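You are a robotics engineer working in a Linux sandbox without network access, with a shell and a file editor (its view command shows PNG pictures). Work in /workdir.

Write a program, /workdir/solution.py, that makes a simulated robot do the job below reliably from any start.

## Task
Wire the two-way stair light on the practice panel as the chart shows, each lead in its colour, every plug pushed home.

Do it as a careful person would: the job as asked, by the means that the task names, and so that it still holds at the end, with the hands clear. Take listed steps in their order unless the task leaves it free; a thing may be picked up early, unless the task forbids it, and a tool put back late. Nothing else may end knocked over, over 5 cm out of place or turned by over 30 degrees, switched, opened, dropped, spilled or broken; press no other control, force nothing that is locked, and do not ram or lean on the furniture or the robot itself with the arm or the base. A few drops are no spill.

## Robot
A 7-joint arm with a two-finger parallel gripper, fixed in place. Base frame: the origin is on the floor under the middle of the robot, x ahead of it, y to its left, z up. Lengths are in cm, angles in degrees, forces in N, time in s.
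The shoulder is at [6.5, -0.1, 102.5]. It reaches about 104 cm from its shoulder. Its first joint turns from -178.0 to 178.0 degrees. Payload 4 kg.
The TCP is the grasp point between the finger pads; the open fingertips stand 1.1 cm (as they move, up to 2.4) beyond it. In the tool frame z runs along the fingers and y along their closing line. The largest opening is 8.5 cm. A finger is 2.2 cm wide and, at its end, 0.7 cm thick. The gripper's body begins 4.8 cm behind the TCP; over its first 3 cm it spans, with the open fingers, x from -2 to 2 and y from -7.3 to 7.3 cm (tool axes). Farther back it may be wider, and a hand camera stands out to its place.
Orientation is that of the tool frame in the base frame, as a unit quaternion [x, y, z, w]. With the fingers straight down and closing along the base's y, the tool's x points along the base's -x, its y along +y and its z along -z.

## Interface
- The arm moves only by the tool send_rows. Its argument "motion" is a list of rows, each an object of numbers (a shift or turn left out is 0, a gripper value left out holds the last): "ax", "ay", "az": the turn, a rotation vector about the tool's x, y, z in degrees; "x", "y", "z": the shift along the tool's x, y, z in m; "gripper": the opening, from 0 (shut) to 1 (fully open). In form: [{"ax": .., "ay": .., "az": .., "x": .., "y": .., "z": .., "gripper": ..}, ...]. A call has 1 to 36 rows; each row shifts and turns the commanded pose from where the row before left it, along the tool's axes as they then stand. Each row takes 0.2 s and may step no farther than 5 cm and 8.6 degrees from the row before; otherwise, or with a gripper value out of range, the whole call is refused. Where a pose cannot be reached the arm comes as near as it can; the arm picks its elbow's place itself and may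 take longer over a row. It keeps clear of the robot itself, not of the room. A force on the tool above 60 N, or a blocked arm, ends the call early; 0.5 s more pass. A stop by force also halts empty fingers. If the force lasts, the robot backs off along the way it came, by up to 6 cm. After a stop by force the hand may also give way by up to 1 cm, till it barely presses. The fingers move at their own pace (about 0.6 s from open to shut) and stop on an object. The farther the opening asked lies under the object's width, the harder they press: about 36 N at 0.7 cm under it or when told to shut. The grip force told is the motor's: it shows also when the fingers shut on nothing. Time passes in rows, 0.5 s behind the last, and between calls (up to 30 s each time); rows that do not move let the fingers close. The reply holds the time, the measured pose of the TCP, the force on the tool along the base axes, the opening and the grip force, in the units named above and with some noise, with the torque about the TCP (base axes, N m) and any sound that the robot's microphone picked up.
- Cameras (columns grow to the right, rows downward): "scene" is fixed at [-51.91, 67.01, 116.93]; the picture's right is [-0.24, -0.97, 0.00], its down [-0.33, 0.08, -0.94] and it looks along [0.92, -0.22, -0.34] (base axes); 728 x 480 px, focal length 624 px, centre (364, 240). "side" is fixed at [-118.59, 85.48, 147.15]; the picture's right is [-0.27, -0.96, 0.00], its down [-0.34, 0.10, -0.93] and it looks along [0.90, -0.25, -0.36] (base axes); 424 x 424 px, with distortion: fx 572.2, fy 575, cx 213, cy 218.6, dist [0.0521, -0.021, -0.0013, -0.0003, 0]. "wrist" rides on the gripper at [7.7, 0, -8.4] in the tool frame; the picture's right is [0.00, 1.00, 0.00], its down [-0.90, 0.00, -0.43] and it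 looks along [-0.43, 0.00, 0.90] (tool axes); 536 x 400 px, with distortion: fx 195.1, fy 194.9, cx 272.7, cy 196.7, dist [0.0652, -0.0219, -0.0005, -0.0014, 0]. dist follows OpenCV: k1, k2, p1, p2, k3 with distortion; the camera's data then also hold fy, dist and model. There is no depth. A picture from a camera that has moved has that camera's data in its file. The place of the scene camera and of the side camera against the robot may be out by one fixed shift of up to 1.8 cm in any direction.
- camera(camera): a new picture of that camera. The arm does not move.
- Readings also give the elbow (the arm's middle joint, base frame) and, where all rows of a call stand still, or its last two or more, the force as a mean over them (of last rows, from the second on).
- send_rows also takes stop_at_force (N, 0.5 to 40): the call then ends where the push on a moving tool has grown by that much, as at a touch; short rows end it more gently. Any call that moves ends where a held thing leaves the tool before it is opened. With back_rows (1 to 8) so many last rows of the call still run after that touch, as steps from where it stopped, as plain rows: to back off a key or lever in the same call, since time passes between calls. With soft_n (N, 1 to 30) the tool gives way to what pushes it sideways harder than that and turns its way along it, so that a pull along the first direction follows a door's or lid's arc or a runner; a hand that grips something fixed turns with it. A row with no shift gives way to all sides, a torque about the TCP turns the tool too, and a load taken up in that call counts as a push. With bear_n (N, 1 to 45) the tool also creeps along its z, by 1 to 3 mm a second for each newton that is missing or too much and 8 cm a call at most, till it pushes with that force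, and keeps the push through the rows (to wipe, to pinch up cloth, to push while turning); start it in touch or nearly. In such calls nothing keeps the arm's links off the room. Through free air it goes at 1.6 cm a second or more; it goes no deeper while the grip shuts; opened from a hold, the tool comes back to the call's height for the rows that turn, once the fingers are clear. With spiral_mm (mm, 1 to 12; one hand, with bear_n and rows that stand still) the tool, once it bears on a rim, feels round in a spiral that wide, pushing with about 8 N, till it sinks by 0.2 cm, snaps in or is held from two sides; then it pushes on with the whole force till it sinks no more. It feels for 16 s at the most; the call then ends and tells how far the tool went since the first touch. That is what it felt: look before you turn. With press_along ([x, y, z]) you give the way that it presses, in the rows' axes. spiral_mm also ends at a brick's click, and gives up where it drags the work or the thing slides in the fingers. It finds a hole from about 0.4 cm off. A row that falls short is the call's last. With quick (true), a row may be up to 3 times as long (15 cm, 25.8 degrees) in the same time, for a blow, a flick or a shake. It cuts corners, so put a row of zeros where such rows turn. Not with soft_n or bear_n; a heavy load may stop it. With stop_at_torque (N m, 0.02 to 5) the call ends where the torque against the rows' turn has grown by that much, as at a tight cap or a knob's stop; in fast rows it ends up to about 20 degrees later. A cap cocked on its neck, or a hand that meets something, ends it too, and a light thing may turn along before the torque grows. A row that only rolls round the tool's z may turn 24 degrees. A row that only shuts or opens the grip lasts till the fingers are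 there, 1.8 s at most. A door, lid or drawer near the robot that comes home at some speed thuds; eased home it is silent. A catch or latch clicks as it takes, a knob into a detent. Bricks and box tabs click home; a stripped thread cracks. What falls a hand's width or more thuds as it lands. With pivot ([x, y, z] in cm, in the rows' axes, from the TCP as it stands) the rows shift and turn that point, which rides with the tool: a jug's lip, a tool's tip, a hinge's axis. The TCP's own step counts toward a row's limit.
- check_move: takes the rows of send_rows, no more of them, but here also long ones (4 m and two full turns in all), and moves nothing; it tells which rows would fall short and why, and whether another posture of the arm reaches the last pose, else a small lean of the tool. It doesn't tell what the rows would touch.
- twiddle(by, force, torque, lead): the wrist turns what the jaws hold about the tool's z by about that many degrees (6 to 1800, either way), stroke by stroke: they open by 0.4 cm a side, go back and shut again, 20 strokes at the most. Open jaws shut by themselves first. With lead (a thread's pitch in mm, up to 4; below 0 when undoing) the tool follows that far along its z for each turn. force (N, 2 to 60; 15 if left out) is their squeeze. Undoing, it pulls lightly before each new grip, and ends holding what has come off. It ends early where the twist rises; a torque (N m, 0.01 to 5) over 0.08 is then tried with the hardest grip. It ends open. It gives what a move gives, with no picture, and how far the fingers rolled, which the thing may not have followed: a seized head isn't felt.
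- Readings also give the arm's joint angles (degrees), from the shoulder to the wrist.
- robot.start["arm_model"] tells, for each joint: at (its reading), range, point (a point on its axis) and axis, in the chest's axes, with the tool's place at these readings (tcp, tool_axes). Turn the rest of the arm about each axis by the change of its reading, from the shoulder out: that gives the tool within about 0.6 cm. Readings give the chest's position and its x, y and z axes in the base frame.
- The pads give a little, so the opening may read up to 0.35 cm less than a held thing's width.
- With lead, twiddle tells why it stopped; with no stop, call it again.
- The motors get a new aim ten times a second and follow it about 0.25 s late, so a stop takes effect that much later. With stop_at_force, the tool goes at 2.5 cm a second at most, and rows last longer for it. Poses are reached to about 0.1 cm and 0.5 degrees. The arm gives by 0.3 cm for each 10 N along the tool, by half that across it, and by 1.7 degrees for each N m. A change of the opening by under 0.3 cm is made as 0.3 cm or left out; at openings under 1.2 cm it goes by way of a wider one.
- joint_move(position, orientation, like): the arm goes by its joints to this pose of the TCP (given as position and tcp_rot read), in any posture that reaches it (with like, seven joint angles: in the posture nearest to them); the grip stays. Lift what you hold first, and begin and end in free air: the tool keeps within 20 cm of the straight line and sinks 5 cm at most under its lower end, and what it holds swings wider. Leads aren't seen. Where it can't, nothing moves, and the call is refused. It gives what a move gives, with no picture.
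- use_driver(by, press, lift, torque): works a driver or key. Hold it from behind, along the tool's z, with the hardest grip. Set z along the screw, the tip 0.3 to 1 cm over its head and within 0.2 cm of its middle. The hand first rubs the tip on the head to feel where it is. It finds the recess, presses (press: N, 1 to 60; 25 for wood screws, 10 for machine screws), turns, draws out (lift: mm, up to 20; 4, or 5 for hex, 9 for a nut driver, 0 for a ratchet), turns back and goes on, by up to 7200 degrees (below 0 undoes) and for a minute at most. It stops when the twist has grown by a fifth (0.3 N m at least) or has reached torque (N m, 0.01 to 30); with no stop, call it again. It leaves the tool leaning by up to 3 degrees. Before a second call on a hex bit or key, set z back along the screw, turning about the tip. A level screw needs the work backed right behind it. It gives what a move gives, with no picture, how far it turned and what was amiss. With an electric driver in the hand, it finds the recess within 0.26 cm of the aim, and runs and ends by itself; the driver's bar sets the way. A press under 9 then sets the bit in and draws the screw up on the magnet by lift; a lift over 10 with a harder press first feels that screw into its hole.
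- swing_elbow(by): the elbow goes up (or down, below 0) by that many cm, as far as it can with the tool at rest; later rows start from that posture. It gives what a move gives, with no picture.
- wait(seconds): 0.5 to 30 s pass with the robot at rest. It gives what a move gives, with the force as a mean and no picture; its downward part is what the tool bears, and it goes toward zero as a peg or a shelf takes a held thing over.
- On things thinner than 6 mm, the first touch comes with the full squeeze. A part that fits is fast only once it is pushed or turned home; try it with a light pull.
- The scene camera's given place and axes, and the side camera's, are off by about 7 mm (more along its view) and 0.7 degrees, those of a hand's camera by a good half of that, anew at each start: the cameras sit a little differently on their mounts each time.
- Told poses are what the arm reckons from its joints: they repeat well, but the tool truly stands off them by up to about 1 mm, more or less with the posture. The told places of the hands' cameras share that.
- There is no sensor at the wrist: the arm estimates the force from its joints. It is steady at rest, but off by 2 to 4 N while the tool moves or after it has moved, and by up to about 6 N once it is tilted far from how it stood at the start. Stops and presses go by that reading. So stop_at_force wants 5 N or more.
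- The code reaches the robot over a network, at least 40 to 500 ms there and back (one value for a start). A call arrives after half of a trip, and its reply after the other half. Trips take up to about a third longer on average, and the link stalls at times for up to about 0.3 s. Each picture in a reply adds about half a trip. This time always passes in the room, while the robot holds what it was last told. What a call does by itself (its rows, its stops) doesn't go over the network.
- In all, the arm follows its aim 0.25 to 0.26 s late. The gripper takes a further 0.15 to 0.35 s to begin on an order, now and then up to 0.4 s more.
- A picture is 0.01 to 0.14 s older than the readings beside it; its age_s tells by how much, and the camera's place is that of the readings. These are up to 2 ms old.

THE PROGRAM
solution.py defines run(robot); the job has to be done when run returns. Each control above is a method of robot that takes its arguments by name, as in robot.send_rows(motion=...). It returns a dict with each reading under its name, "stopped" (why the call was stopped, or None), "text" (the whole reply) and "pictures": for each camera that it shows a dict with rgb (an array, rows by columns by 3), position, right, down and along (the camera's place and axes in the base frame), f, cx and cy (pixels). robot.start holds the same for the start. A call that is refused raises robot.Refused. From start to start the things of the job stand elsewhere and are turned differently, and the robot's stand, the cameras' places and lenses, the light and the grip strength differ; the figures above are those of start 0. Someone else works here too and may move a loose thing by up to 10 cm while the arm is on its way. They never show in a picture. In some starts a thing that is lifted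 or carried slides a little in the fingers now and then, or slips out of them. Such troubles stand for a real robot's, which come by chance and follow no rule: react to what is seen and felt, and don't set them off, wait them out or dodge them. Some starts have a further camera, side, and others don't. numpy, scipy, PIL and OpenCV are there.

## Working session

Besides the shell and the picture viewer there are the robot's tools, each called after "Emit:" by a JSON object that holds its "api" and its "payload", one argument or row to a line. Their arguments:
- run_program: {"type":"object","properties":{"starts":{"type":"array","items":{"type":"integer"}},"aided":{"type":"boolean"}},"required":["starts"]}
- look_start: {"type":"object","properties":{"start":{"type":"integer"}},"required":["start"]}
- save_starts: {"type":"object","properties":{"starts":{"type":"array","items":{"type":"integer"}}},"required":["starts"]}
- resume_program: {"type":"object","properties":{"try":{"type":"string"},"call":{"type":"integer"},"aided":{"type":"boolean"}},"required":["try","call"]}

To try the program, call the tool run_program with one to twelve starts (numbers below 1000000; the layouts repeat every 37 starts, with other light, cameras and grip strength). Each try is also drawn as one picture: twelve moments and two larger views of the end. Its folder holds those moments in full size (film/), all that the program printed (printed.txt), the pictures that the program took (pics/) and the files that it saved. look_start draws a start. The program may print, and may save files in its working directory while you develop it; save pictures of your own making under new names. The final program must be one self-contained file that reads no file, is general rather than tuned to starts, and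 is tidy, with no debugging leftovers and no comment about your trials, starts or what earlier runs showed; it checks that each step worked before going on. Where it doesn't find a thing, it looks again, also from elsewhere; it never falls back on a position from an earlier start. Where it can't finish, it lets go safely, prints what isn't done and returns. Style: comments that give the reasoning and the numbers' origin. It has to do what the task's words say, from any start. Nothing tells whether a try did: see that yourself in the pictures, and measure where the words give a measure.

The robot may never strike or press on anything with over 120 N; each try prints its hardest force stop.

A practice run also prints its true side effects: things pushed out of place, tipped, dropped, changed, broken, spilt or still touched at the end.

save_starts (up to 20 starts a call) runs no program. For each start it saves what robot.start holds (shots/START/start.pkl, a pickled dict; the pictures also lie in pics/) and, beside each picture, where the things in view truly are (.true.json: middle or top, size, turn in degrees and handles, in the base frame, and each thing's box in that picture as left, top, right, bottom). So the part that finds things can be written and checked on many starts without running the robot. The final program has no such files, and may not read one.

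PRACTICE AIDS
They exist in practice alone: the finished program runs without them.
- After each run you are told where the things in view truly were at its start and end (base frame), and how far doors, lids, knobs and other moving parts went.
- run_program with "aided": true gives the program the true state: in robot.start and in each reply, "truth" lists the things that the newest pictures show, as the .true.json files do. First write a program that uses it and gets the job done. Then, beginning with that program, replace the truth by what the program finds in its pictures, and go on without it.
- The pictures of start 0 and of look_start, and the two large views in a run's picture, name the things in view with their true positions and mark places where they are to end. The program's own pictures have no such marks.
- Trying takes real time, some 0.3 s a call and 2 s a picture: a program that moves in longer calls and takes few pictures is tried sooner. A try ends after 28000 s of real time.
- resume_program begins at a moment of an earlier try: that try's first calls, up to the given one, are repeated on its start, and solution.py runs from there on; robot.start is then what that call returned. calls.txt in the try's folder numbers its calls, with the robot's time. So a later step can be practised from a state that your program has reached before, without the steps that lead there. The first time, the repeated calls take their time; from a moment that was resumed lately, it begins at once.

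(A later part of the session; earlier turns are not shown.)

```bash
cd /workdir; cat dev/src/50_plan.py dev/src/60_job.py
```

```text
# ---------------------------------------------------------------- planning
Grasp = namedtuple("Grasp", "cost plug normal angle depth mirrored")
Plan = namedtuple("Plan", "grasp socket waypoints")     # waypoints: tool poses with the plug held
STAND_OFF = 6.5       # from here the hand camera sees the whole plug above the fingers
HELD = 1.3            # the opening on a plug
SHORT, LONG = 24.0, 42.0                                # the cords' lengths
# Room for the cords' arches over the panel, which the empty hand goes round.
ARCHES = np.array([[-21.0, -10.0, TABLE], [19.0, 12.0, 15.0]])


def cord_length(colour):
    return LONG if colour in ("black", "green") else SHORT


def seated_plug(socket):
    return Plug(SOCKETS[socket][2], PLACE[socket] + FRONT * UP, -UP, 1.0)


def standing_plug(socket):
    """A plug that rests on the socket's catch, 0.45 short of home."""
    return seated_plug(socket)._replace(p=seated_plug(socket).p + 0.45 * UP)


def socket_of(plug):
    """The socket that the plug's pin stands in, if any."""
    for socket in SOCKETS:
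        if np.linalg.norm(plug.p - seated_plug(socket).p) < 1.1 and plug.axis[2] < -0.9:
            return socket
    return None


def stacked(poses):
    return Pose(np.array([pose.p for pose in poses]), np.array([pose.R for pose in poses]))


def grasp_pose(grasp):
    """The tool pose that takes a plug, coming from -normal at `angle` to the pin's direction.

    The fingers' far corner reaches `depth` past the plug's axis. The middle of their end sits
    0.25 behind the plug's middle, which keeps them 0.35 over the panel when it is home.
    """
    sine, cosine = np.sin(np.radians(grasp.angle)), np.cos(np.radians(grasp.angle))
    axis = grasp.plug.axis
    normal = unit(grasp.normal - axis * (grasp.normal @ axis))
    z = cosine * axis + sine * normal
    x = (cosine * normal - sine * axis) * (-1 if grasp.mirrored else 1)
    end = grasp.plug.p - 0.25 * axis + (grasp.depth - FINGER_HALF * abs(cosine)) * normal
    return Pose(end - FINGER_END * z, np.c_[x, np.cross(z, x), z])


def in_hand(plug, pose):
    """The plug in the tool frame, once the fingers have centred it."""
    flat = np.array([1.0, 0.0, 1.0])
    return plug._replace(p=(plug.p - pose.p) @ pose.R * flat, axis=unit(plug.axis @ pose.R * flat))


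def tip_of(plug):
    return plug.p + TIP * plug.axis


def holding(held, tip, R):
    """The tool pose, turned as R, that has the held plug's tip at `tip`."""
    return Pose(tip - R @ tip_of(held), R)


def backed_off(pose, distance=STAND_OFF):
    return Pose(pose.p - distance * pose.R[:, 2], pose.R)


def hand_corners(poses, opening=OPEN):
    corners = box_corners(hand_boxes(opening))
    return poses.p[:, None, None] + np.einsum("nij,bkj->nbki", poses.R, corners)


def surroundings_distance(chart, points):
    """Distance from the chart and the wall, less what their places may be off by."""
    return np.minimum(chart_distance(chart, points) - 1.5, WALL - 4 - points[..., 0])


def box_gaps(poses, boxes, points):
    """Signed distances (box, pose, point) of points from boxes that ride on the tool."""
    local = np.einsum("nji,nkj->nki", poses.R, points - poses.p[:, None]).astype(np.float32)
    return np.array([box_distance(local, *box.astype(np.float32)) for box in boxes])


class Room:
    """What the hand must not touch, and the cords and loose plugs that it had better not."""

    def __init__(self, chart, seated, clutter):
        self.chart, self.clutter = chart, clutter         # clutter: x, y, z, weight, colour
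        (x0, y0, _), (x1, y1, _) = PANEL
        rim = [(x, y, 0, 0) for x in np.linspace(x0, x1, 62) for y in (y0, y1)]
        rim += [(x, y, 0, 0) for x in (x0, x1) for y in np.linspace(y0, y1, 34)]
        rim += [(*chart.p + chart.R @ [side * CHART_SIZE[0] / 2, up, 0], 1.0)
                for side in (-1, 1) for up in np.linspace(0, CHART_SIZE[1], 16)]
        plugs = [(*PLACE[socket] + z * UP, radius) for socket in seated
                 for z, radius in ((0.7, 0.95), (1.6, 0.95), (2.5, 0.95), (3.6, 0.6))]
        self.things = np.concatenate([FITTINGS + [0, 0, 0, 0.5], np.reshape(plugs, (-1, 4))])
        self.spheres = np.concatenate([rim, self.things])

    def clearance(self, poses, opening):
        """Room left round the hand; the fingertips may go near, its bulk has to stay off."""
        boxes = hand_boxes(opening)
        spare = np.interp(-boxes[:, 1, 2], [-2.4, -1.4, 3.3, 24], [0, 0.1, 0.4, 1.5])
        corners = hand_corners(poses, opening)
        gaps = np.minimum(solid_distance(corners), surroundings_distance(self.chart, corners)).min(2)
        others = (box_gaps(poses, boxes, self.spheres[:, :3]) - self.spheres[:, 3]).min(2).T
        return (np.minimum(gaps, others) - spare).min(1)

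    def plug_clearance(self, poses, held):
        points = poses.p[:, None] + np.einsum("nij,kj->nki", poses.R, along_plug(held, [-2, -0.5, 1, 2.2]))
        things = np.linalg.norm(points[:, :, None] - self.things[:, :3], axis=-1) - self.things[:, 3]
        return np.minimum(things.min(2), solid_distance(points)).min(1) - BODY_R

    def crowding(self, poses, opening, sweep=0.0, spare=None):
        """How much cord the hand meets on its last `sweep` cm; between the fingers it is worst."""
        clutter = self.clutter
        clutter = clutter[np.linalg.norm(clutter[:, None, :3] - poses.p[::8], axis=-1).min(1) < 16]
        if spare is not None:
            line = along_plug(spare, np.arange(-4.5, 3, 0.5))
            clutter = clutter[np.linalg.norm(clutter[:, None, :3] - line, axis=-1).min(1) > 1.15]
        reach = opening / 2 + 0.7
        boxes = np.concatenate([[[(-1.1, -reach, -3), (1.1, reach, FINGER_END)]], hand_boxes(opening)[2:-1]])
        boxes[:, 0, 2] -= sweep
        touch = np.clip(0.6 - box_gaps(poses, boxes, clutter[:, :3]) / 0.8, 0, 1)
        return np.maximum(3 * touch[0], touch.max(0)) @ clutter[:, 3]


class Planner:
    """Chooses how to take a plug and the way to carry it."""

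    def __init__(self, arm, room, mishaps):
        self.arm, self.room, self.mishaps = arm, room, mishaps

    def strain(self, poses):
        """A cost for poses near the joints' ends, and for those where something went wrong."""
        margin = self.arm.margin(*poses)
        cost = np.where(margin > 3, np.maximum(14 - margin, 0) / 6, np.inf)
        for mishap in self.mishaps:
            turned = np.linalg.norm(poses.R - mishap.R, axis=(1, 2))       # 0.5 is 20 degrees
            cost += 3 * np.exp(-(turned / 0.5) ** 2 - np.sum((poses.p - mishap.p) ** 2, 1) / 4)
        return cost

    def grasps(self, plug, angles, mirrored=(False,)):
        """The ways to take a plug, best first, each as deep as there is room for."""
        below = unit(-UP + plug.axis * plug.axis[2] + [0, 1e-4, 0])
        normals = [Rotation.from_rotvec(plug.axis * a, degrees=True).apply(below)
                   for a in np.arange(-180, 180, 12)]
        grasps = [Grasp(0, plug, normal, angle, 0.55, mirror)
                  for normal in normals for angle in angles for mirror in mirrored]
        poses = stacked([grasp_pose(grasp) for grasp in grasps])
        cost = np.maximum(self.strain(poses), self.strain(
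            Pose(poses.p - STAND_OFF * poses.R[:, :, 2], poses.R)))
        cost[poses.R[:, 2, 2] > -0.1] = np.inf
        best = {}
        # A deeper hold resists turning better, but needs some room for errors of sight.
        for depth, room, penalty in ((0.5, 0.05, 0.9), (0.8, 0.25, 0.3), (1.1, 0.3, 0.0)):
            alive = np.nonzero(np.isfinite(cost))[0]
            if not len(alive):
                break
            poses = stacked([grasp_pose(grasps[i]._replace(depth=depth)) for i in alive])
            clearance = self.room.clearance(poses, OPEN)
            crowding = self.room.crowding(poses, OPEN, STAND_OFF, plug)
            for i, gap, crowd in zip(alive, clearance, crowding):
                total = cost[i] + penalty + crowd + 2 * max(0.3 - gap, 0)
                if gap < room:
                    cost[i] = np.inf
                elif i not in best or total < best[i].cost:
                    best[i] = grasps[i]._replace(cost=total, depth=depth)
        return sorted(best.values(), key=lambda grasp: grasp.cost)

    def insertions(self, socket, grasp, headings):
        """What it costs to push a plug so held into the socket with each of these headings."""
        held = in_hand(grasp.plug, grasp_pose(grasp))
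        poses = stacked([holding(held, PLACE[socket] - (TIP - FRONT) * UP, orient([h, 0, grasp.angle]))
                         for h in headings])
        cost = np.maximum(self.strain(poses), self.strain(Pose(poses.p + 4 * UP, poses.R)))
        cost += self.room.crowding(poses, OPEN, STAND_OFF, grasp.plug) / 3
        cost += 2 * np.maximum(0.33 - self.room.clearance(poses, OPEN), 0) * 5
        back = Pose(poses.p - 3 * poses.R[:, :, 2], poses.R)
        free = (self.room.clearance(poses, OPEN) > 0.15) & (self.room.clearance(back, OPEN) > 0.15)
        return np.where(free, cost, np.inf)

    def carry_cost(self, grasp, waypoints, anchor):
        """The cost of a way from the grasp on; anchor is the lead's other end, if that is fixed."""
        start = grasp_pose(grasp)
        held = in_hand(grasp.plug, start)
        route = self.arm.route(waypoints, tip_of(held), 2.5, start)
        poses = stacked(route)
        strain = self.strain(poses).max()
        if np.isinf(strain) or self.room.clearance(poses, HELD).min() < 0.05:
            return np.inf
        if self.room.plug_clearance(poses, held)[1:-2].min(initial=1) < 0.1:
            return np.inf
        if anchor is not None:
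            # The cord needs some 4 cm to turn out of the two sleeves.
            sleeves = poses.p + poses.R @ along_plug(held, SLEEVE)
            spans = np.linalg.norm(sleeves - along_plug(anchor, SLEEVE), axis=1)
            if spans.max() > max(cord_length(anchor.colour) - 4, spans[0] + 0.5):
                return np.inf
        return strain + 0.02 * len(route) + self.room.crowding(poses, HELD, 0, grasp.plug).mean() / 2

    def lifted(self, grasp):
        pose = grasp_pose(grasp)
        if socket_of(grasp.plug):
            return Pose(pose.p + 3.0 * UP, pose.R)
        return Pose(pose.p + 2.5 * UP - 1.0 * unit(pose.R[:, 2] * [1, 1, 0.5]), pose.R)

    def ways_to_socket(self, grasp, socket, heading, landing):
        """Ways to the socket through a gate before it. With a landing (its y), the lead's other
        plug is lifted clear of the other leads and set down there, in front of the panel."""
        lifted = self.lifted(grasp)
        held = in_hand(grasp.plug, grasp_pose(grasp))
        tip, place = lifted.p + lifted.R @ tip_of(held), PLACE[socket]
        final = orient([heading, 0, grasp.angle])
        hover = [holding(held, place + z * UP, final) for z in (2.0, 0.7)]
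        upright = orient([angles_of(lifted.R)[0], 0, 0])
        if socket_of(grasp.plug) == socket and landing is None:
            yield [lifted, *hover]

        def at(point, z, R):
            return holding(held, np.r_[point[:2], z], R)

        for lean in (grasp.angle, grasp.angle - 25, 10):
            R = orient([heading, 0, lean])
            if landing is not None:
                # The cord arches over, so the other plug hangs 7.5 ahead of the hand: 14 below
                # an upright plug's tip, 24 below a level one's.
                spot = np.array([np.clip(place[0], -10, 9), landing, 0])
                gate = spot - 7.5 * level(heading)
                touch = TABLE + 14 + 10 * np.sin(np.radians(grasp.angle - lean))
                halfway = at((spot + place) / 2 - 2 * level(heading), 5,
                             orient([heading, 0, (lean + 2 * grasp.angle) / 3]))
                for first in (lifted.R, upright):
                    yield [lifted, at(tip, touch + 6.5, first), at(gate, touch + 3.5, R),
                           at(gate, touch - 3, R), halfway, *hover]
                continue
            for before, z in itertools.product((3.0, 8.0), (2.0, 6.0)):
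                gate = at(place - before * level(heading), z, R)
                yield [lifted, at(tip, max(z, tip[2]), lifted.R), gate, *hover]
                if abs(tip[0] - place[0]) > 12:
                    front = [(tip[0] + place[0]) / 2, -11.0]
                    yield [lifted, at(tip, max(z, tip[2]), lifted.R), at(front, z + 2, orient([90, 0, 10])),
                           gate, *hover]

    def plans(self, plugs, sockets, anchor, landing):
        """Plans to put one of the plugs into one of the sockets, best first."""
        headings, options = np.arange(-20, 201, 10), []
        for plug in plugs:
            grasps = self.grasps(plug, (48, 56, 64, 72, 80))[:24]
            for socket, (angle, group) in itertools.product(sockets, [
                    (a, [g for g in grasps if g.angle == a]) for a in {g.angle for g in grasps}]):
                put = self.insertions(socket, max(group, key=lambda g: g.depth), headings)
                put += abs(headings - 90) / 70 + abs(angle - 64) / 20
                put += np.linalg.norm(PLACE[socket] - plug.p) / 15
                # From an outer socket the cord may pull the other plug round the panel's corner.
                put += 3 * (landing is not None and abs(PLACE[socket][0]) > 10)
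                for grasp in group:
                    twist = abs(wrap(headings - angles_of(grasp_pose(grasp).R)[0]))
                    costs = grasp.cost + put + twist / 90 + 4 * max(0.85 - plug.quality, 0)
                    options += [(costs[i], grasp, socket, headings[i])
                                for i in np.argsort(costs)[:4] if np.isfinite(costs[i])]
        options.sort(key=lambda option: option[0])
        for first in range(0, min(len(options), 48), 4):
            batch = []
            for cost, grasp, socket, heading in options[first:first + 4]:
                extra, way = min(((self.carry_cost(grasp, way, anchor), way) for way in
                                  self.ways_to_socket(grasp, socket, heading, landing)), key=lambda w: w[0])
                if np.isfinite(extra):
                    batch.append(Plan(grasp._replace(cost=cost + extra), socket, way))
            yield from sorted(batch, key=lambda plan: plan.grasp.cost)

    def free_places(self, plug, anchor):
        """Places on the table, best first, from which a plug left there is easy to take."""
        grid = np.mgrid[-38:39:2.0, -17:8:2.0, -180:180:15].reshape(3, -1).T
        # On a short, tethered cord a plug does not lie flat: the cord holds its rear up.
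        tilt = 30 if anchor is not None and cord_length(plug.colour) == SHORT else 0
        axes = orient(grid[:, 2:] * [1, 0, 0] + [0, 0, 90 - tilt])[:, :, 2]
        places = np.c_[grid[:, :2], np.full(len(grid), TABLE + max(LYING, 0.1 - TIP * axes[0, 2]))]
        cost = (np.linalg.norm(places - plug.p, axis=1) / 12
                + abs(wrap(grid[:, 2] - heading_of(plug.axis))) / 70 * np.linalg.norm(plug.axis[:2]))
        line = places[:, None] + axes[:, None] * np.array([-7, -4.5, -2, 0, 2.5])[:, None]
        good = np.all(box_distance(line, *PANEL) > ([0, 0.6, 2.5, 4, 5] if tilt else 3), 1)
        good &= (line[:, :, 1].min(1) > BENCH_FRONT + 2.5) & (np.linalg.norm(places - plug.p, axis=1) > 2.5)
        if anchor is not None:
            good &= np.linalg.norm(line[:, 1] - along_plug(anchor, SLEEVE), axis=1) < (
                cord_length(plug.colour) - 8)
        places, axes, cost, line = places[good], axes[good], cost[good], line[good]
        # The cord may turn the plug a little when it is let go, and it lands a little off.
        for off in (-20, 20):
            R = orient(grid[good, 2:] * [1, 0, 0] + [180 + off, 0, tilt - 24])
            cost += self.strain(Pose(places + 2 * unit(places - self.arm.shoulder) + 3 * UP, R))
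        clutter = self.room.clutter
        clutter = clutter[np.linalg.norm(clutter[:, :3] - plug.p, axis=1) > 2.5]
        for k, weight in enumerate((0.05, 0.15, 0.6, 0.8, 0.3)):
            near = cKDTree(line[:, k]).sparse_distance_matrix(
                cKDTree(clutter[:, :3]), 2.8, output_type="coo_matrix")
            np.add.at(cost, near.row, weight * clutter[near.col, 3] * (2.8 - near.data))
        order = np.argsort(cost)[:min(40, np.isfinite(cost).sum())]
        return [(cost[i], plug._replace(p=places[i], axis=axes[i])) for i in order]

    def moves(self, plugs, anchor):
        """Plans, best first, to take a plug any way at all and lay it down more handily."""
        options = []
        for plug in plugs:
            grasps = [grasp._replace(depth=0.5) for grasp in
                      self.grasps(plug, (60, 75, 90, 105, 120, 135), (False, True))[:8]]
            for grasp, (cost, goal) in itertools.product(grasps, self.free_places(plug, anchor)):
                options.append((grasp.cost + cost + abs(grasp.angle - 90) / 40, grasp, goal))
        options.sort(key=lambda option: option[0])
        for cost, grasp, goal in options[:120]:
            lifted = self.lifted(grasp)
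            down = grasp_pose(grasp._replace(plug=goal._replace(p=goal.p + 0.25 * UP), normal=-UP))
            if self.room.clearance(stacked([down]), OPEN)[0] < 0.1:
                continue
            for rise in (4.0, 9.0):
                way = [lifted, Pose(np.r_[lifted.p[:2], max(lifted.p[2], down.p[2] + rise)], lifted.R),
                       Pose(down.p + rise * UP, down.R), down]
                if np.isfinite(self.carry_cost(grasp, way, anchor)):
                    yield Plan(grasp._replace(cost=cost), None, way)
                    break


# ---------------------------------------------------------------- getting about and looking
TABLE_AREAS = [np.array([x, y, TABLE]) for x, y in ((-34, -2), (0, -12), (32, -2))]


def log(*args):
    pass


class Scout:
    """Moves the empty hand, looks, and keeps what is known of the bench."""

    def __init__(self, robot):
        self.robot, self.arm = robot, Arm(robot)
        self.mount, self.chart = np.zeros(6), None
        self.seated = []                                      # sockets whose plugs are home
        self.loose = {colour: [] for colour in COLOURS}       # loose plugs as last seen
        self.cords = {}                                       # cells of each colour in the last look
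        self.clutter = np.zeros((0, 5))

    @property
    def room(self):
        return Room(self.chart, self.seated, self.clutter)

    def headroom(self, poses):
        corners = hand_corners(poses).reshape(len(poses.p), -1, 3)
        return np.minimum(np.minimum(box_distance(corners, *ARCHES), corners[..., 2] - 4),
                          surroundings_distance(self.chart, corners) - 2).min(1)

    def raised(self, pose, height=ARCHES[1, 2] + 1):
        lowest = hand_corners(stacked([pose]))[..., 2].min()
        return Pose(pose.p + max(height - lowest, 0) * UP, pose.R)

    def above(self, pose):
        """Poses over the arches, within reach, from which to come down on a pose."""
        heading, _, lean = angles_of(pose.R)
        inward = unit((self.arm.shoulder - pose.p) * [1, 1, 0])
        eased = orient([heading, 0, np.clip(lean, 5, 25)])
        options = [self.raised(Pose(pose.p + shift * inward, R))
                   for shift in (0, 5, 10, 16, -6) for R in (pose.R, eased)]
        return [option for option in options if self.arm.margin(*option)[0] > 3][:2]

    def home(self, toward):
        """A pose high up at easy reach; joint_move may sink 5 cm from it and still be clear."""
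        outward = heading_of(toward - self.arm.shoulder)
        place = np.r_[(self.arm.shoulder + 44 * level(outward))[:2], ARCHES[1, 2] + 9]
        return Pose(place, orient([outward, 0, 0]))

    def ways_to(self, goal):
        """Ways for the empty hand: straight if that is clear, else over everything."""
        arm, room = self.arm, self.room
        ways = [[goal]] if self.headroom(stacked(arm.route([goal]))).min() > 0 else []
        ends = list(itertools.product(self.above(arm.pose), self.above(goal)))
        ways += [[up, down, goal] for up, down in ends]
        ways += [[up, self.home((up.p + down.p) / 2), down, goal] for up, down in ends]
        for way in ways:
            poses = stacked(arm.route(way, step=4.5))
            if (arm.margin(*poses)[1:].min(initial=9) > 0
                    and room.clearance(poses, OPEN)[1:].min(initial=9) > 0.1):
                yield way

    def travel(self, goal, onward=()):
        """Take the empty hand to goal, if from there it can also go on through `onward`."""
        arm = self.arm
        if self.headroom(stacked([arm.pose]))[0] > 0:
            arm.lift_elbow()
        for afresh in (arm.wound_up, True):
            if afresh and not self.unwind(goal.p):
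                return False
            for way in itertools.islice(self.ways_to(goal), 3):
                route = arm.route(way, step=4.5)
                if arm.can_follow(route + list(onward)):
                    if not arm.follow(route):
                        return True
                    log("travel stopped", arm.reading["stopped"])
                    break
            if afresh or not self.above(goal):
                return False

    def unwind(self, toward):
        """Give the joints their full travel back, high over the table."""
        arm = self.arm
        for up in self.above(arm.pose)[:1]:
            arm.follow(arm.route([up]))
        arm.follow(arm.route([self.raised(arm.pose, ARCHES[1, 2] + 6)]))
        return arm.change_posture(self.home(toward))

    def picture(self):
        return Sight(self.robot.camera(camera="wrist")["pictures"]["wrist"])

    def placed(self, sight):
        return sight.place(self.mount, self.arm.origin, self.arm.axes).analyse(self.chart)

    def look_at(self, target, count=4, closest=25, turned=0):
        """Pictures of a place from directions well apart, as near as the arm can get."""
        outward = heading_of(target - self.arm.shoulder)
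        options = list(itertools.product(np.arange(-105, 106, 15) + outward + turned,
                                         (45, 57, 70, 85), closest + np.array([0, 4, 9, 15])))
        poses = stacked([self.arm.looking(target, *option) for option in options])
        eyes = poses.p + poses.R @ CAMERA
        directions = unit(eyes - target)
        lines = target + 0.7 * UP + directions[:, None] * np.arange(2, 9)[:, None]
        usable = ((self.arm.margin(*poses) > 8) & (self.headroom(poses) > 0)
                  & (box_distance(lines, *PANEL).min(1) > 0))
        merit = np.array([-1.3 * distance - 0.06 * abs(heading - outward - turned)
                          for heading, _, distance in options])
        apart, sights = np.full(len(options), 50.0), []
        for _ in range(count + 4):
            if len(sights) == count or not usable.any():
                break
            way = np.linalg.norm(poses.p - self.arm.pose.p, axis=1)
            i = np.where(usable, merit + apart - 0.1 * way, -np.inf).argmax()
            usable &= angle_between(directions, directions[i]) > 12
            if self.travel(Pose(poses.p[i], poses.R[i])):
                sights.append(self.picture())
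                apart = np.minimum(apart, angle_between(directions, directions[i]))
        return sights

    def take_in(self, sights, colours, centre, radius):
        """Bring the clutter, and the loose plugs of these colours, up to date round a place."""
        def within(points):
            return np.linalg.norm((points - centre)[:, :2], axis=1) < radius

        def covered(points):
            return (np.sum([sight.shows(points) for sight in sights], 0) >= 2) & within(points)

        low, high = np.r_[centre[:2] - radius, TABLE + 0.4], np.r_[centre[:2] + radius, 19]
        clutter = [self.clutter[~covered(self.clutter[:, :3])]] if len(self.clutter) else []
        found = []
        for colour in COLOURS:
            cells, thickness, views = carve(sights, colour, low, high)
            keep = (within(cells) & (cells[:, 1] > BENCH_FRONT - 3)
                    & (chart_distance(self.chart, cells) > 1))
            cells, thickness, views = cells[keep], thickness[keep], views[keep]
            self.cords[colour] = cells[views >= 2]
            clutter.append(lumps(cells, thickness, views, colour))
            if colour in colours:
                fixed = [seated_plug(socket) for socket in self.seated] + found
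                low_down = cells[:, 2] < 9
                plugs = find_plugs(sights, colour, cells[low_down], thickness[low_down], fixed)
                self.loose[colour] = plugs + [plug for plug in self.loose[colour]
                                              if not covered(plug.p[None])[0]]
                found += plugs
        self.clutter = np.concatenate(clutter)
        return found

    def survey(self, colour, target, turned):
        sights = [self.placed(sight) for sight in self.look_at(target, turned=turned)]
        return sights, self.take_in(sights, [colour], target, 26) if len(sights) > 1 else []

    def sight_panel(self):
        """The panel's rough place, from the first pictures or else by looking round."""
        views = [View(picture) for picture in self.robot.start["pictures"].values()]
        matches = [match_panel(view) for view in views]
        for heading in (0, 45, -45, 90, -90):
            if max(match.score for match in matches) >= FOUND:
                break
            # No farther out and no lower than the hand stands at the start.
            place = SHOULDER + 40 * level(heading) + 10 * UP
            self.arm.change_posture(Pose(place, orient([heading, 0, 25])))
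            views.append(self.picture())
            matches.append(match_panel(views[-1]))
        best = max(matches, key=lambda match: match.score)
        if best.score < FOUND:
            raise Trouble("the panel is not to be seen")
        for view, match in zip(views, matches):
            match = match if match.score >= FOUND else best
            view.place(np.zeros(6), match.origin, turn("Z", match.heading))
        self.arm.set_frame(best.origin, best.heading)
        self.chart = find_chart(views)
        return best

    def map_bench(self):
        """Find the panel, measure it from close by, and find the leads round it."""
        rough = self.sight_panel()
        self.arm.grip(OPEN)
        self.unwind(np.zeros(3))
        sights = []
        for turned in (0, 7, -5):
            sights += self.look_at(np.array([-1.0, -2.0, 0.0]), 4, 30, turned)
            for area in TABLE_AREAS[::2]:
                sights += self.look_at(area, 3, 32, turned)
            fit = calibrate(sights, rough.origin, rough.heading)
            if fit is not None:
                break
        else:
            raise Trouble("the hand camera's views of the sockets do not agree")
        self.mount, origin, heading = fit
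        self.arm.set_frame(origin, heading)
        sights = [sight.place(self.mount, origin, self.arm.axes) for sight in sights[-10:]]
        self.chart = find_chart(sights)
        self.take_in([self.placed(sight) for sight in sights], COLOURS, np.zeros(3), 58)

    def inspect(self):
        """Look the panel over, and strike off the sockets that have lost their plugs."""
        sights = [self.placed(sight) for sight in self.look_at(np.array([0.0, 0.0, 2.0]), 5, 27)]
        self.take_in(sights, [], np.zeros(3), 26)
        self.seated = [socket for socket in self.seated if not missing(sights, seated_plug(socket))]
        log("inspected", len(self.seated))
```

```bash
cd /workdir; cat dev/src/40_plugs.py; cat dev/rec.py; cat dev/ed.py
```

```text
# ---------------------------------------------------------------- plugs and cords
Plug = namedtuple("Plug", "colour p axis quality")     # axis points toward the pin


class Sight(View):
    """A placed picture of the hand camera, sorted into the leads' four colours.

    For each colour, `share` is how much of a pixel it covers, `known` is 0 where the picture
    cannot tell (own fingers, a like-coloured background, a lead of another colour in the way)
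    and `inside` is the signed distance, in pixels, from the colour's outline.
    """

    def analyse(self, chart):
        height, width = self.rgb.shape[:2]
        columns, rows = np.meshgrid(np.arange(width, dtype=float), np.arange(height, dtype=float))
        rays = self.rays(np.c_[columns.ravel(), rows.ravel()]).reshape(height, width, 3)
        self.pixel_rays = rays.astype(np.float32)
        # The fingertips begin at row 216, and the linkages fall away to both sides.
        clear = rows < 212 + 0.6 * np.maximum(abs(columns - self.centre[0]) - 50, 0)

        slabs = (PANEL[:, None, None] - self.p) / np.where(rays == 0, 1e-9, rays)
        enter, leave = slabs.min(0).max(-1), slabs.max(0).min(-1)
        on_panel = (enter < leave) & (enter > 0)
        to_table = (TABLE - self.p[2]) / np.minimum(rays[..., 2], -1e-3)
        self.range = np.where(on_panel, enter, to_table).astype(np.float32)
        hit = self.p + rays * self.range[..., None]
        on_top = on_panel & (hit[..., 2] > -0.02)
        eye, slopes = (self.p - chart.p) @ chart.R, rays @ chart.R
        sheet = eye - slopes * eye[2] / np.minimum(slopes[..., 2:], -1e-3)
        on_chart = ~on_panel & (abs(sheet[..., 0]) < CHART_SIZE[0] / 2) & (sheet[..., 1] > 0)
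        clear &= ~on_chart
        self.reach = self.range * clear
        on_table = ~on_panel & (abs(hit[..., 0]) < 48) & (abs(hit[..., 1] + 3) < 16)

        # Exposure and cast change, so colours count against the table's grey; the panel's
        # white is 1.75 times that.
        image = cv2.GaussianBlur(self.rgb.astype(np.float32), (0, 0), 0.6)
        plain = np.concatenate([image[on_table & clear], image[on_top & clear] / [1.75, 1.75, 1.63]])
        image /= np.median(plain if len(plain) > 500 else image[clear], 0).astype(np.float32)
        r, g, b = image.transpose(2, 0, 1)
        # Against that grey, (r - g, g - b) is (0.89, 0.03) for red, (0.26, 0.94) for yellow and
        # (-0.5, 0.4) for green. Each mix below is 1 for its colour and 0 for the other two.
        u, v = r - g, g - b - 0.1 * on_top.astype(np.float32)
        strength = {"red": (u - 0.28 * abs(v)) / 0.88,
                    "yellow": np.minimum(v / 0.94, (v + 0.8 * u) / 1.15),
                    "green": np.minimum(0.28 * v - u, 3 * v + 0.2) / 0.61}
        self.share = {}
        for colour, value in strength.items():
            # Weighing the colour against the background's grey that is left makes shade drop out.
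            value = np.maximum(value - 0.1, 0)
            grey = np.maximum(image.min(2) - 0.4 * value - 0.03, 0.02) / np.where(on_top, 1.6, 1.0)
            self.share[colour] = np.clip((value / (value + grey) - 0.15) / 0.65, 0, 1, dtype=np.float32)
        coloured = np.maximum.reduce(list(self.share.values()))
        # Brass is a faint yellow, (0.15, 0.25).
        # So are the fringes of yellow and, beside red, of green.
        fringe = cv2.dilate(np.maximum(strength["yellow"], strength["green"] + 0.2), np.ones((5, 5)))
        self.brass = (np.clip(np.minimum(v / 0.15 - 0.2, u / 0.05 + 0.3), 0, 1)
                      * np.clip((0.75 - fringe) / 0.25, 0, 1))
        # Black plastic is 0.35 of the grey, shadows are 0.55 or more. The closing fills the
        # glint on a plug's upper face.
        around = cv2.morphologyEx(image.min(2), cv2.MORPH_CLOSE, np.ones((25, 25)))
        limit = 0.75 * np.clip(around, 0.8, np.where(on_top, 1.6, 1.0)).astype(np.float32)
        black = np.clip((limit - image.max(2)) / (limit - 0.4), 0, 1)
        self.share["black"] = cv2.morphologyEx(
            black * np.clip(1 - 3 * coloured, 0, 1), cv2.MORPH_CLOSE,
            cv2.getStructuringElement(cv2.MORPH_ELLIPSE, (5, 5)))

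        gaps = np.linalg.norm(hit[on_top][:, None, :2] - GRID[:, :2], axis=-1)
        discs = {}
        for colour in COLOURS:
            discs[colour] = np.zeros_like(on_top)
            discs[colour][on_top] = gaps[:, GRID_COLOURS == colour].min(1, initial=9) < DISC + 0.25
        # Dark by themselves: the panel's sides, its row of fittings, and the floor.
        dark = (on_panel & (~on_top | (hit[..., 1] > 5.8))) | (around < 0.6)
        discs["black"] |= cv2.dilate(dark.astype(np.uint8), np.ones((5, 5))) > 0
        leads = {c: cv2.dilate(((self.share[c] > 0.5) & ~discs[c]).astype(np.uint8), np.ones((3, 3)))
                 for c in COLOURS}
        self.known, self.inside = {}, {}
        for colour, share in self.share.items():
            hidden = np.any([leads[c] for c in COLOURS if c != colour], 0) & (share < 0.5)
            known = clear & ~discs[colour] & ~hidden
            mask = ((share > 0.33) | ~known).astype(np.uint8)    # blur makes cords faint
            inward = cv2.distanceTransform(mask, cv2.DIST_L2, 3)
            outward = cv2.distanceTransform(1 - (mask & known), cv2.DIST_L2, 3)
            self.known[colour] = known.astype(np.float32)
            self.inside[colour] = np.where(mask & known, inward - 0.8, 0.2 - outward)
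        return self

    def shows(self, points):
        """Whether points lie in the picture, in front of the fingers, the panel and the table."""
        return np.linalg.norm(points - self.p, axis=-1) < self.sample(self.reach, points) + 0.5

    def depth_in(self, colour, points):
        """How deep (cm) points lie in the colour's outline, and whether the picture can tell."""
        distance = np.linalg.norm(points - self.p, axis=-1)
        inside, known, reach = np.moveaxis(self.sample(
            np.dstack([self.inside[colour], self.known[colour], self.range]), points), -1, 0)
        return inside * distance / self.focal[0], (known > 0.5) & (distance < reach + 0.5)


def depths(sights, colour, points):
    return map(np.array, zip(*(sight.depth_in(colour, points) for sight in sights)))


def carve(sights, colour, low, high):
    """Cells of 0.4 cm that show in this colour from all sides, and how thick the thing is there."""
    cells = np.mgrid[tuple(slice(a, b, 1.6) for a, b in zip(low, high))].reshape(3, -1).T
    halves = np.array(list(itertools.product((-0.25, 0.25), repeat=3)))
    for size in (1.6, 0.8, 0.4):
        if size < 1.6:
            cells = (cells[:, None] + 2 * size * halves).reshape(-1, 3)
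        cells = cells[(box_distance(cells, *PANEL) > 0.2 - size / 2) & (cells[:, 2] > TABLE)]
        if not len(cells):
            return cells, np.zeros(0), np.zeros(0, int)
        depth, known = depths(sights, colour, cells)
        agree = np.sum(known & (depth > 0.1 - 0.8 * size), 0)
        # One of many views may be blocked by something unforeseen, such as the lamp.
        keep = (agree >= 2) & (known.sum(0) - agree <= agree // 3)
        cells, depth, known, agree = cells[keep], depth[:, keep], known[:, keep], agree[keep]
    thickness = np.sum(known * np.clip(depth, -0.1, 0.6), 0) / (known.sum(0) + 0.3)
    return cells, thickness, np.where(known.sum(0) == agree, agree, 0)


def lumps(cells, thickness, views, colour):
    """Carved cells, merged into lumps of 0.8 cm: x, y, z, weight and the colour's number."""
    # Two views alone leave ghosts where their rays cross; those count for less.
    weight = np.where(thickness > 0.3, 0.06, 0.03) * np.interp(views, [0, 2, 3], [0.2, 0.25, 1])
    lump = np.unique(np.floor(cells / 0.8), axis=0, return_inverse=True)[1].ravel()
    total = np.bincount(lump, weight)
    middles = np.array([np.bincount(lump, weight * c) for c in cells.T]).T / total[:, None]
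    return np.c_[middles, total, np.full(len(total), COLOURS.index(colour))][total > 0.02]


def ways_along(cord, start, ends):
    """The lengths of the ways through a cord's cells from one point to others; 99 for none."""
    nodes = cKDTree(np.concatenate([[start], ends, np.unique(np.round(cord / 0.6), axis=0) * 0.6]))
    graph = nodes.sparse_distance_matrix(nodes, 4.0, output_type="coo_matrix")
    graph.data += 4 * np.maximum(graph.data - 1.1, 0)         # gaps in the cord cost extra
    return np.minimum(dijkstra(graph, indices=0)[1:1 + len(ends)], 99)


class Outline:
    """The pixels round one place in all sights, to lay a plug's outline over."""

    # From, to and radius of body, sleeve, the cord's first straight stretch, and pin, as they
    # look through the lens: blur rounds the body's front and fills the step behind it.
    PARTS = ((-2.0, 1.1, BODY_R), (-3.0, -2.0, 0.45), (-4.0, -3.0, 0.25), (1.1, TIP, 0.2))

    def __init__(self, sights, colour, place):
        self.colour, parts = colour, []
        # A yellow cord, blurred, looks like brass, so yellow plugs go by their shape alone.
        self.pin = 0.0 if colour == "yellow" else 0.7
        for index, sight in enumerate(sights):
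            distance = np.linalg.norm(place - sight.p)
            size = distance / sight.focal[0]
            near = sight.pixel_rays @ unit(place - sight.p).astype(np.float32) > np.cos(5 / distance)
            near &= (sight.known[colour] > 0) & (sight.range > distance - 2.5)
            # Only pixels on or beside the plug can steer the fit; the rest are thinned out.
            close = (sight.inside[colour] * size > -0.5) | (sight.brass > 0.2)
            sparse = np.zeros_like(near)
            sparse[::2, ::2] = True
            near &= close | sparse
            n = near.sum()
            parts.append((sight.pixel_rays[near], np.tile(sight.p, (n, 1)),
                          np.c_[sight.share[colour][near], sight.brass[near]], np.full(n, size),
                          np.where(close[near], size, 2 * size), np.full(n, index)))
        self.rays, self.eyes, self.shown, self.size, self.side, self.sight = map(
            np.concatenate, zip(*parts))
        self.eyes -= self.rays * np.sum((self.eyes - place) * self.rays, 1, keepdims=True)
        self.moments = np.cross(self.eyes, self.rays)

    def beyond(self, p, axis):
        """How far each pixel's ray passes outside the plastic and outside the pin."""
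        sine = self.rays @ axis
        cosine = np.sqrt(np.maximum(1 - sine * sine, 1e-6))
        across = abs(self.moments @ axis - self.rays @ np.cross(axis, p)) / cosine
        offset = self.eyes - p
        along = (offset @ axis - sine * np.einsum("ij,ij->i", offset, self.rays)) / cosine
        flat, gaps = np.maximum(abs(sine), 0.15), []
        for rear, front, radius in self.PARTS:
            # A cylinder shows as a band with half an ellipse at each end.
            past = abs(along - (rear + front) / 2 * cosine) - (front - rear) / 2 * cosine
            x = np.maximum(past, 0) / flat
            rim = np.sqrt(x * x + across * across) + 1e-9
            end = (rim - radius) * rim / np.sqrt((x / flat) ** 2 + across * across + 1e-12)
            gaps.append(np.where(past > 0, end, np.maximum(across - radius, past - radius * flat)))
        return np.min(gaps[:3], 0), gaps[3]

    def cover(self, p, axis):
        plastic, pin = (0.5 - 0.5 * np.tanh(gap / self.size) for gap in self.beyond(p, axis))
        return np.c_[plastic, self.pin * pin * (1 - plastic)]

    def gain(self, p, axis):
        """The area that the plug explains, less the area it wrongly claims."""
        cover = self.cover(p, axis)
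        return self.side ** 2 @ (cover * (2 * self.shown - cover)) @ [1, 3]

    def fit(self, p, axis, rounds=14, height=None):
        sideways = np.linalg.svd(axis[None])[2][1:]

        def plug(x):
            return p + x[:3], unit(axis + x[3:] @ sideways / 2)

        def misses(x):
            at, toward = plug(x - 1)
            flat = [] if height is None else [20 * (at[2] - height), 40 * toward[2]]
            return np.r_[((self.cover(at, toward) - self.shown) * self.side[:, None]).ravel(),
                         5 * sunk(at, toward), 0.03 * (x - 1), flat]

        return plug(least_squares(misses, np.ones(5), diff_step=0.01, max_nfev=rounds, xtol=2e-3).x - 1)

    def settle(self, p, axis):
        """Fit closely; a plug that may as well lie flat on the table or the panel does so."""
        free = self.fit(p, axis)
        height = LYING + (TABLE if free[0][2] < -1 else 0)
        if abs(free[0][2] - height) < 0.6 and abs(free[1][2]) < 0.3:
            flat = self.fit(*free, height=height)
            if self.gain(*flat) > 0.94 * self.gain(*free):
                return flat
        return free

    def judge(self, p, axis, others=()):
        """A plug fills its outline in at least two views, has a pin, and is bare round about.

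        Pixels that other plugs explain do not count: rays to two real plugs also cross in the air.
        """
        cover, area = self.cover(p, axis), self.side ** 2
        for other in others:
            if np.linalg.norm(other.p - p) < 15:
                area = area * (np.minimum(*self.beyond(other.p, other.axis)) > 0.15)
        if np.sum(np.bincount(self.sight, area * cover[:, 0] * self.shown[:, 0], 1) > 1.3) < 2:
            return Plug(self.colour, p, axis, 0.0)
        filled, pin = (area @ (cover * self.shown) + [0, 0.05]) / (area @ cover ** 2 + [0, 0.1])
        margin = area * (abs(self.beyond(p, axis)[0] - 0.5) < 0.2)
        spill = margin @ self.shown[:, 0] / (margin.sum() + 1e-9)
        return Plug(self.colour, p, axis, min(filled, 1) - spill + 0.4 * min(pin, 0.6) - 0.24)


def sunk(p, axis):
    """How deep a plug's tip, body and sleeve would lie in the table or the panel."""
    points = p[..., None, :] + axis[..., None, :] * np.array([TIP, FRONT, REAR, SLEEVE])[:, None]
    radius = np.array([0.1, 0.6, 0.6, 0.3]) * np.linalg.norm(axis[..., None, :2], axis=-1)
    depth = np.maximum(radius - solid_distance(points), 0)
    # A pin may stand in a socket.
    over = np.linalg.norm(points[..., 0, None, :2] - GRID[:, :2], axis=-1).min(-1) < 0.6
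    depth[..., 0] *= ~over
    return depth


def sphere(n):
    """n directions, evenly spread (the sunflower pattern)."""
    z = np.linspace(-1, 1, n)
    around = np.arange(n) * np.pi * (3 - np.sqrt(5))
    return np.c_[np.sqrt(1 - z * z)[:, None] * np.c_[np.cos(around), np.sin(around)], z]


def plug_at(sights, colour, place):
    """The pixels round a thick spot, and the plug (middle, axis) that best explains them."""
    axes = sphere(400)
    steps = np.arange(-4.8, 4.9, 0.4)
    depth, known = depths(sights, colour, place + axes[:, None] * steps[:, None])
    scores, shifts = [], np.arange(-1.2, 1.7, 0.4)
    for shift in shifts:
        s = steps - shift
        # Thick along the body, thin along the cord, and nothing beyond the pin.
        want = np.interp(s, [REAR - 0.3, REAR + 0.6, FRONT - 0.6, FRONT], [0.25, 0.6, 0.6, 0.0])
        fits = np.where(s < FRONT, np.minimum(depth - want, 0), 0.4 * np.minimum(-depth, 0))
        fits = np.where(known, np.maximum(fits, -0.6), -0.1) * (abs(s + 0.3) < 3.6)
        scores.append(fits.sum((0, 2)) - 3 * np.maximum(
            sunk(place + shift * axes, axes).max(1) - 0.3, 0) * len(sights))
    scores = np.array(scores)
    outline, guesses = Outline(sights, colour, place), []
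    for _ in range(3):
        i, j = np.unravel_index(scores.argmax(), scores.shape)
        guesses.append(outline.fit(place + shifts[i] * axes[j], axes[j], 7))
        scores[:, axes @ axes[j] > 0.75] = -1e9
    p, axis = max(guesses, key=lambda guess: outline.gain(*guess))
    both_ways = (p, axis), outline.fit(p + (FRONT + REAR) * axis, -axis, 7)
    return outline, outline.settle(*max(both_ways, key=lambda guess: outline.gain(*guess)))


def along_plug(plug, stations):
    return plug.p + np.multiply.outer(stations, plug.axis)


def missing(sights, plug):
    """Whether two sights or more, and no fewer than see it, look straight through a plug."""
    depth, known = depths(sights, plug.colour, along_plug(plug, np.linspace(-1.5, 0.3, 7)))
    seen, through = (np.sum(known & test, 1) > 3 for test in (depth > 0.15, depth < 0))
    return through.sum() >= max(2, seen.sum())


def find_plugs(sights, colour, cells, thickness, fixed=()):
    """All plugs of a colour among carved cells, but for those known to be fixed in sockets."""
    body = np.linspace(REAR, FRONT, 7)

    def away_from(plug, points, gap):
        return np.linalg.norm(points[:, None] - along_plug(plug, body), axis=-1).min(1) > gap

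    spots = cells[np.argsort(-thickness)][:np.sum(thickness > 0.3)]
    spots = spots[(solid_distance(spots) > 0.3) & (fitting_distance(spots) > 0.3)]
    for plug in fixed:
        spots = spots[away_from(plug, spots, 1.1)]
    guesses = []
    while len(spots) and len(guesses) < 20:
        outline, pose = plug_at(sights, colour, spots[0])
        spots = spots[np.linalg.norm(spots - spots[0], axis=1) > 1.3]
        guesses.append((outline, pose))
        plug = outline.judge(*pose)
        if plug.quality > 0.8:
            spots = spots[away_from(plug, spots, 1.4)]
    plugs = list(fixed)
    for outline, pose in sorted(guesses, key=lambda guess: -guess[0].gain(*guess[1])):
        plug = outline.judge(*pose, plugs)
        if plug.quality > 0.55 and all(away_from(other, plug.p[None], 0.9)[0] for other in plugs):
            plugs.append(plug)
    return plugs[len(fixed):]




# ================= development harness =================
import pickle, time, traceback
np.set_printoptions(precision=2, suppress=True, linewidth=200)
OUT=open('out.txt','w'); T0=time.time()
def P(*a): print(*a,file=OUT,flush=True)
class Rec:
    def __init__(s,robot):
        s._r=robot; s.start=robot.start; s.Refused=robot.Refused; s.n=0; s.f=open('rec.pkl','wb'); s.dump('start',{},robot.start); s.truth=robot.start.get('truth')
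    def dump(s,name,kw,rep):
        r=dict(rep)
        if r.get('pictures'): r['pictures']={c:{**p,'rgb':cv2.imencode('.png',p['rgb'])[1]} for c,p in r['pictures'].items()}
        pickle.dump((name,kw,r),s.f); s.f.flush()
    def __getattr__(s,name):
        def call(**kw):
            s.n+=1
            try: rep=getattr(s._r,name)(**kw)
            except s.Refused as e:
                P('  #%d'%s.n,name,'REFUSED',e); s.dump(name,kw,{'refused':str(e)}); raise
            s.dump(name,kw,rep); s.truth=rep.get('truth',s.truth)
            if 'position' in rep:
                extra=[l for l in rep['text'].splitlines() if 'heard' in l or 'since the' in l]
                P('  #%d'%s.n,name[:5],len(kw.get('motion',[])),{k:v for k,v in kw.items() if k in('bear_n','stop_at_force')} or '','t',rep['t'],'p',rep['position'],'F',rep['contact_force'],'w',rep['grip_width'],'q',[round(v) for v in rep['joint angles']],*extra,(rep['stopped'] or '')[:90])
            elif name=='check_move': P('  #%d'%s.n,'check',rep['text'][:200])
            else: P('  #%d'%s.n,name,kw,'real %.0f'%(time.time()-T0))
            return rep
        return call
def fmt(x):
    if isinstance(x,Plug): return '%s%s%s q%.2f'%(x.colour[0],x.p.round(1),x.axis,x.quality)
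    if isinstance(x,Plan):
        g=x.grasp; return 'c%.1f %s a%d d%.1f m%d pick%s -> %s %s %s n%d'%(g.cost,fmt(g.plug),g.angle,g.depth,g.mirrored,angles_of(grasp_pose(g).R).round(),x.socket,x.waypoints[-1].p.round(1),angles_of(x.waypoints[-1].R).round(),len(x.waypoints))
    if isinstance(x,list): return '['+' | '.join(fmt(y) for y in x)+']'
    if isinstance(x,float): return '%.2f'%x
    return str(x)
REC=[None]
def log(*a): P('@%d %.0fs'%(REC[0].n if REC[0] else 0,time.time()-T0),*[fmt(x) for x in a])
_take_in=Scout.take_in
def take_in(self,sights,colours,centre,radius):
    if REC[0]:
        pickle.dump(dict(views=[dict(rgb=cv2.imencode('.png',v.rgb)[1],focal=v.focal,centre=v.centre,dist=v.dist,told=tuple(v.told),p=v.p,R=v.R) for v in sights],colours=colours,centre=centre,radius=radius,seated=self.seated,chart=tuple(self.chart),origin=self.arm.origin,axes=self.arm.axes,mount=self.mount,clutter=self.clutter,loose={c:[tuple(p) for p in l] for c,l in self.loose.items()},reading={k:v for k,v in self.arm.reading.items() if k not in('pictures',)}),open('look%03d.pkl'%REC[0].n,'wb'))
    r=_take_in(self,sights,colours,centre,radius)
    if radius>50: log('all',r)
    return r
Scout.take_in=take_in
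_run=run
def run(robot):
    REC[0]=Rec(robot)
    try: _run(REC[0])
    except Exception: P(traceback.format_exc()); print('CRASH')
class Ed:
    def __init__(s,f): s.f='/workdir/dev/src/'+f; s.s=open(s.f).read()
    def __enter__(s): return s
    def __exit__(s,t,*a):
        if t is None: open(s.f,'w').write(s.s)
    def rep(s,a,b):
        assert s.s.count(a)==1,(s.s.count(a),a); s.s=s.s.replace(a,b)
    def span(s,a,b,new):
        assert s.s.count(a)==1,(s.s.count(a),a); i=s.s.index(a); j=s.s.index(b,i+1) if b else len(s.s); s.s=s.s[:i]+new+s.s[j:]
```

```bash
cd /workdir; ls runs | tail -12; for r in runs/012*; do echo $r; awk '/lowered/{printf "\n L%s ", $4} /spiral/{printf "S "} /pushed/{gsub(/[\[\]]/," "); printf "(%.0f %.2f%s) ", $6,$7, ($0~/snap/?"*":"")}' $r/out.txt; echo; done | cut -c1-150
```

```text
010_start20
010_start6
011_start14
011_start20
011_start6
011_start9
012_start0
012_start1
012_start14
012_start2
012_start20
012_start3
runs/012_start0

 L0.61 S (11 0.90) (13 1.21*) 
 L0.76 (8 0.89) (18 0.94) (25 0.95) (24 1.46*) 
 L0.60 S (11 0.76) (20 0.76) (25 0.78) (32 0.79) (28 1.42*) 
 L0.69 S (13 1.04) (18 1.08) (24 1.09) (26 1.53*) 
 L0.72 (9 0.83) (18 0.94) (24 0.94) (24 1.44*) 
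 L0.71 (10 0.79) (18 0.87) (24 0.93) (25 1.39*) 
 L0.46 S (14 1.04) (19 1.12) (23 1.12) (25 1.57*) 
 L0.51 S (11 0.98) (18 1.10) (22 1.28) (30 1.38) (38 1.44) (42 1.48) (47 1.61*) 
 L0.76 (9 1.03) (11 1.49*) 
 L0.77 (11 0.84) (21 0.92) (28 0.93) (22 1.46*) 
 L0.58 S (12 0.82) (19 0.82) (25 0.82) (30 0.85) (32 1.34*) 
 L0.74 (9 0.90) (12 1.40*) 
 L0.75 (9 0.99) (12 1.37*) 
 L0.71 (9 0.93) (13 1.38*) 
runs/012_start1

 L0.43 S (11 0.96) (16 1.05) (19 1.49*) 
 L0.68 S 
 L0.49 S (9 1.04) (14 1.04) (19 1.18) (21 1.67*) 
 L0.78 (6 1.01) (11 1.45*) 
 L0.46 S (12 1.02) (16 1.09) (20 1.57*) 
 L0.46 S (10 1.00) (17 1.12) (16 1.61*) 
 L0.52 S (10 1.05) (17 1.19) (17 1.66*) 
 L0.79 (8 1.02) (16 1.04) (16 1.65*) 
 L0.03 S (11 0.49) (19 0.49) (24 0.51) (31 0.53) (34 0.70) (25 2.04) 
 L0.46 S (12 1.04) (16 1.11) (20 1.51*) 
 L0.91 (7 1.15) (12 1.66*) 
 L0.76 (7 1.06) (13 1.56*) 
 L-0.04 S (10 1.05) (13 1.52*) 
 L0.58 S (11 1.09) (18 1.23) (18 1.66*) 
 L0.60 S (12 1.17) (13 1.65*) 
runs/012_start14

 L0.81 (9 1.08) (14 1.50*) 
 L0.63 S (12 1.17) (19 1.17) (25 1.20) (23 1.73*) 
 L0.49 S (12 1.01) (17 1.14) (20 1.56*) 
 L0.53 S (12 1.10) (14 1.41) (24 1.60*) 
 L0.55 S (12 1.08) (18 1.19) (20 1.62*) 
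 L0.64 S (13 1.09) (20 1.10) (17 1.61*) 
 L0.59 S 
 L0.69 S (16 1.27) (21 1.28) (16 1.81*) 
 L0.86 (9 1.17) (16 1.33) (22 1.64*) 
 L0.64 S (13 1.17) (20 1.28) (27 1.31) (24 1.80*) 
 L0.68 S (12 1.03) (20 1.00) (18 1.37*) 
 L-0.04 S 
 L0.09 S 
 L0.47 S (12 0.68) (17 0.69) (25 0.75) (16 1.85*) 
 L0.56 S (14 1.15) (14 1.60*) 
 L0.49 S (13 0.97) (15 1.43*) 
runs/012_start2

 L-0.14 S 
 L-0.05 S 
 L0.29 S (12 0.98) (16 1.14) (18 1.55*) 
 L0.68 S (11 1.08) (17 1.15) (20 1.44) (30 1.59*) 
 L0.46 S (12 0.95) (17 1.07) (18 1.47*) 
 L0.05 S (11 0.94) (17 1.01) (24 1.10) (30 1.10) (37 1.10) (34 1.63*) 
 L0.48 S (12 1.03) (16 1.15) (20 1.55*) 
 L0.61 S (11 1.19) (13 1.67*) 
 L0.63 S (12 1.17) (17 1.28) (19 1.68*) 
 L0.56 S (13 1.16) (19 1.23) (21 1.51*) 
 L0.46 S (12 1.03) (18 1.14) (20 1.59*) 
 L0.63 S (13 1.14) (17 1.37) (22 1.66*) 
 L0.61 S (12 1.15) (13 1.44) (20 1.69*) 
 L0.45 S (10 1.01) (18 1.14) (19 1.59*) 
 L0.53 S (12 1.07) (19 1.08) (26 1.14) (22 1.59*) 
 L0.83 (8 1.10) (12 1.60*) 
runs/012_start20

 L0.55 S (12 1.03) (17 1.00) (22 1.12) (21 1.60*) 
 L0.06 S (6 0.88) (16 0.86) (23 0.86) (30 0.87) (35 0.89) (41 0.91) (36 1.79*) 
 L0.03 S (10 0.99) (16 1.01) (22 1.01) (29 1.02) (26 1.65*) 
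 L-0.06 S (11 0.51) (16 0.52) (23 0.55) (23 0.98) (26 1.58*) 
 L0.46 S (14 1.06) (19 1.06) (24 1.08) (29 1.15) (30 1.56*) 
 L0.72 (9 0.89) (13 1.12) (18 1.44*) 
 L0.67 S (10 1.27) (19 1.26) (17 1.66*) 
 L0.64 S 
 L0.54 S (12 1.06) (19 1.14) (25 1.16) (32 1.13) (37 1.16) (35 1.82*) 
 L0.78 (6 1.11) (11 1.63*) 
 L0.52 S (12 1.09) (18 1.13) (19 1.58*) 
 L0.75 (8 1.03) (10 1.51*) 
 L0.55 S (12 1.08) (18 1.22) (20 1.60*) 
 L0.80 (8 1.10) (12 1.51*) 
runs/012_start3

 L0.09 S (12 1.03) (19 1.14) (24 1.25) (26 1.69*) 
 L-0.04 S 
 L0.40 S 
 L-0.08 S (11 0.58) (20 0.59) (24 0.61) (21 1.38) (27 1.95*) 
 L0.53 S (11 1.01) (17 1.25) (17 1.65*) 
 L0.06 S (12 1.05) (18 1.11) (24 1.18) (25 1.66*) 
 L0.60 S (14 1.23) (19 1.34) (20 1.75*) 
 L0.61 S (10 1.38) (14 1.63*) 
 L0.66 S 
 L0.59 S (12 1.09) (18 1.16) (26 1.22) (23 1.73*) 
 L0.59 S (8 1.36) (17 1.61*) 
 L0.61 S (14 1.16) (21 1.24) (28 1.27) (24 1.69*) 
 L0.57 S (13 1.17) (16 1.47) (21 1.66*) 
 L0.74 (7 1.09) (13 1.45) (22 1.62*) 
 L0.74 (8 1.06) (12 1.45*) 
 L0.69 S (12 1.34) (19 1.42) (20 1.86*) 
```

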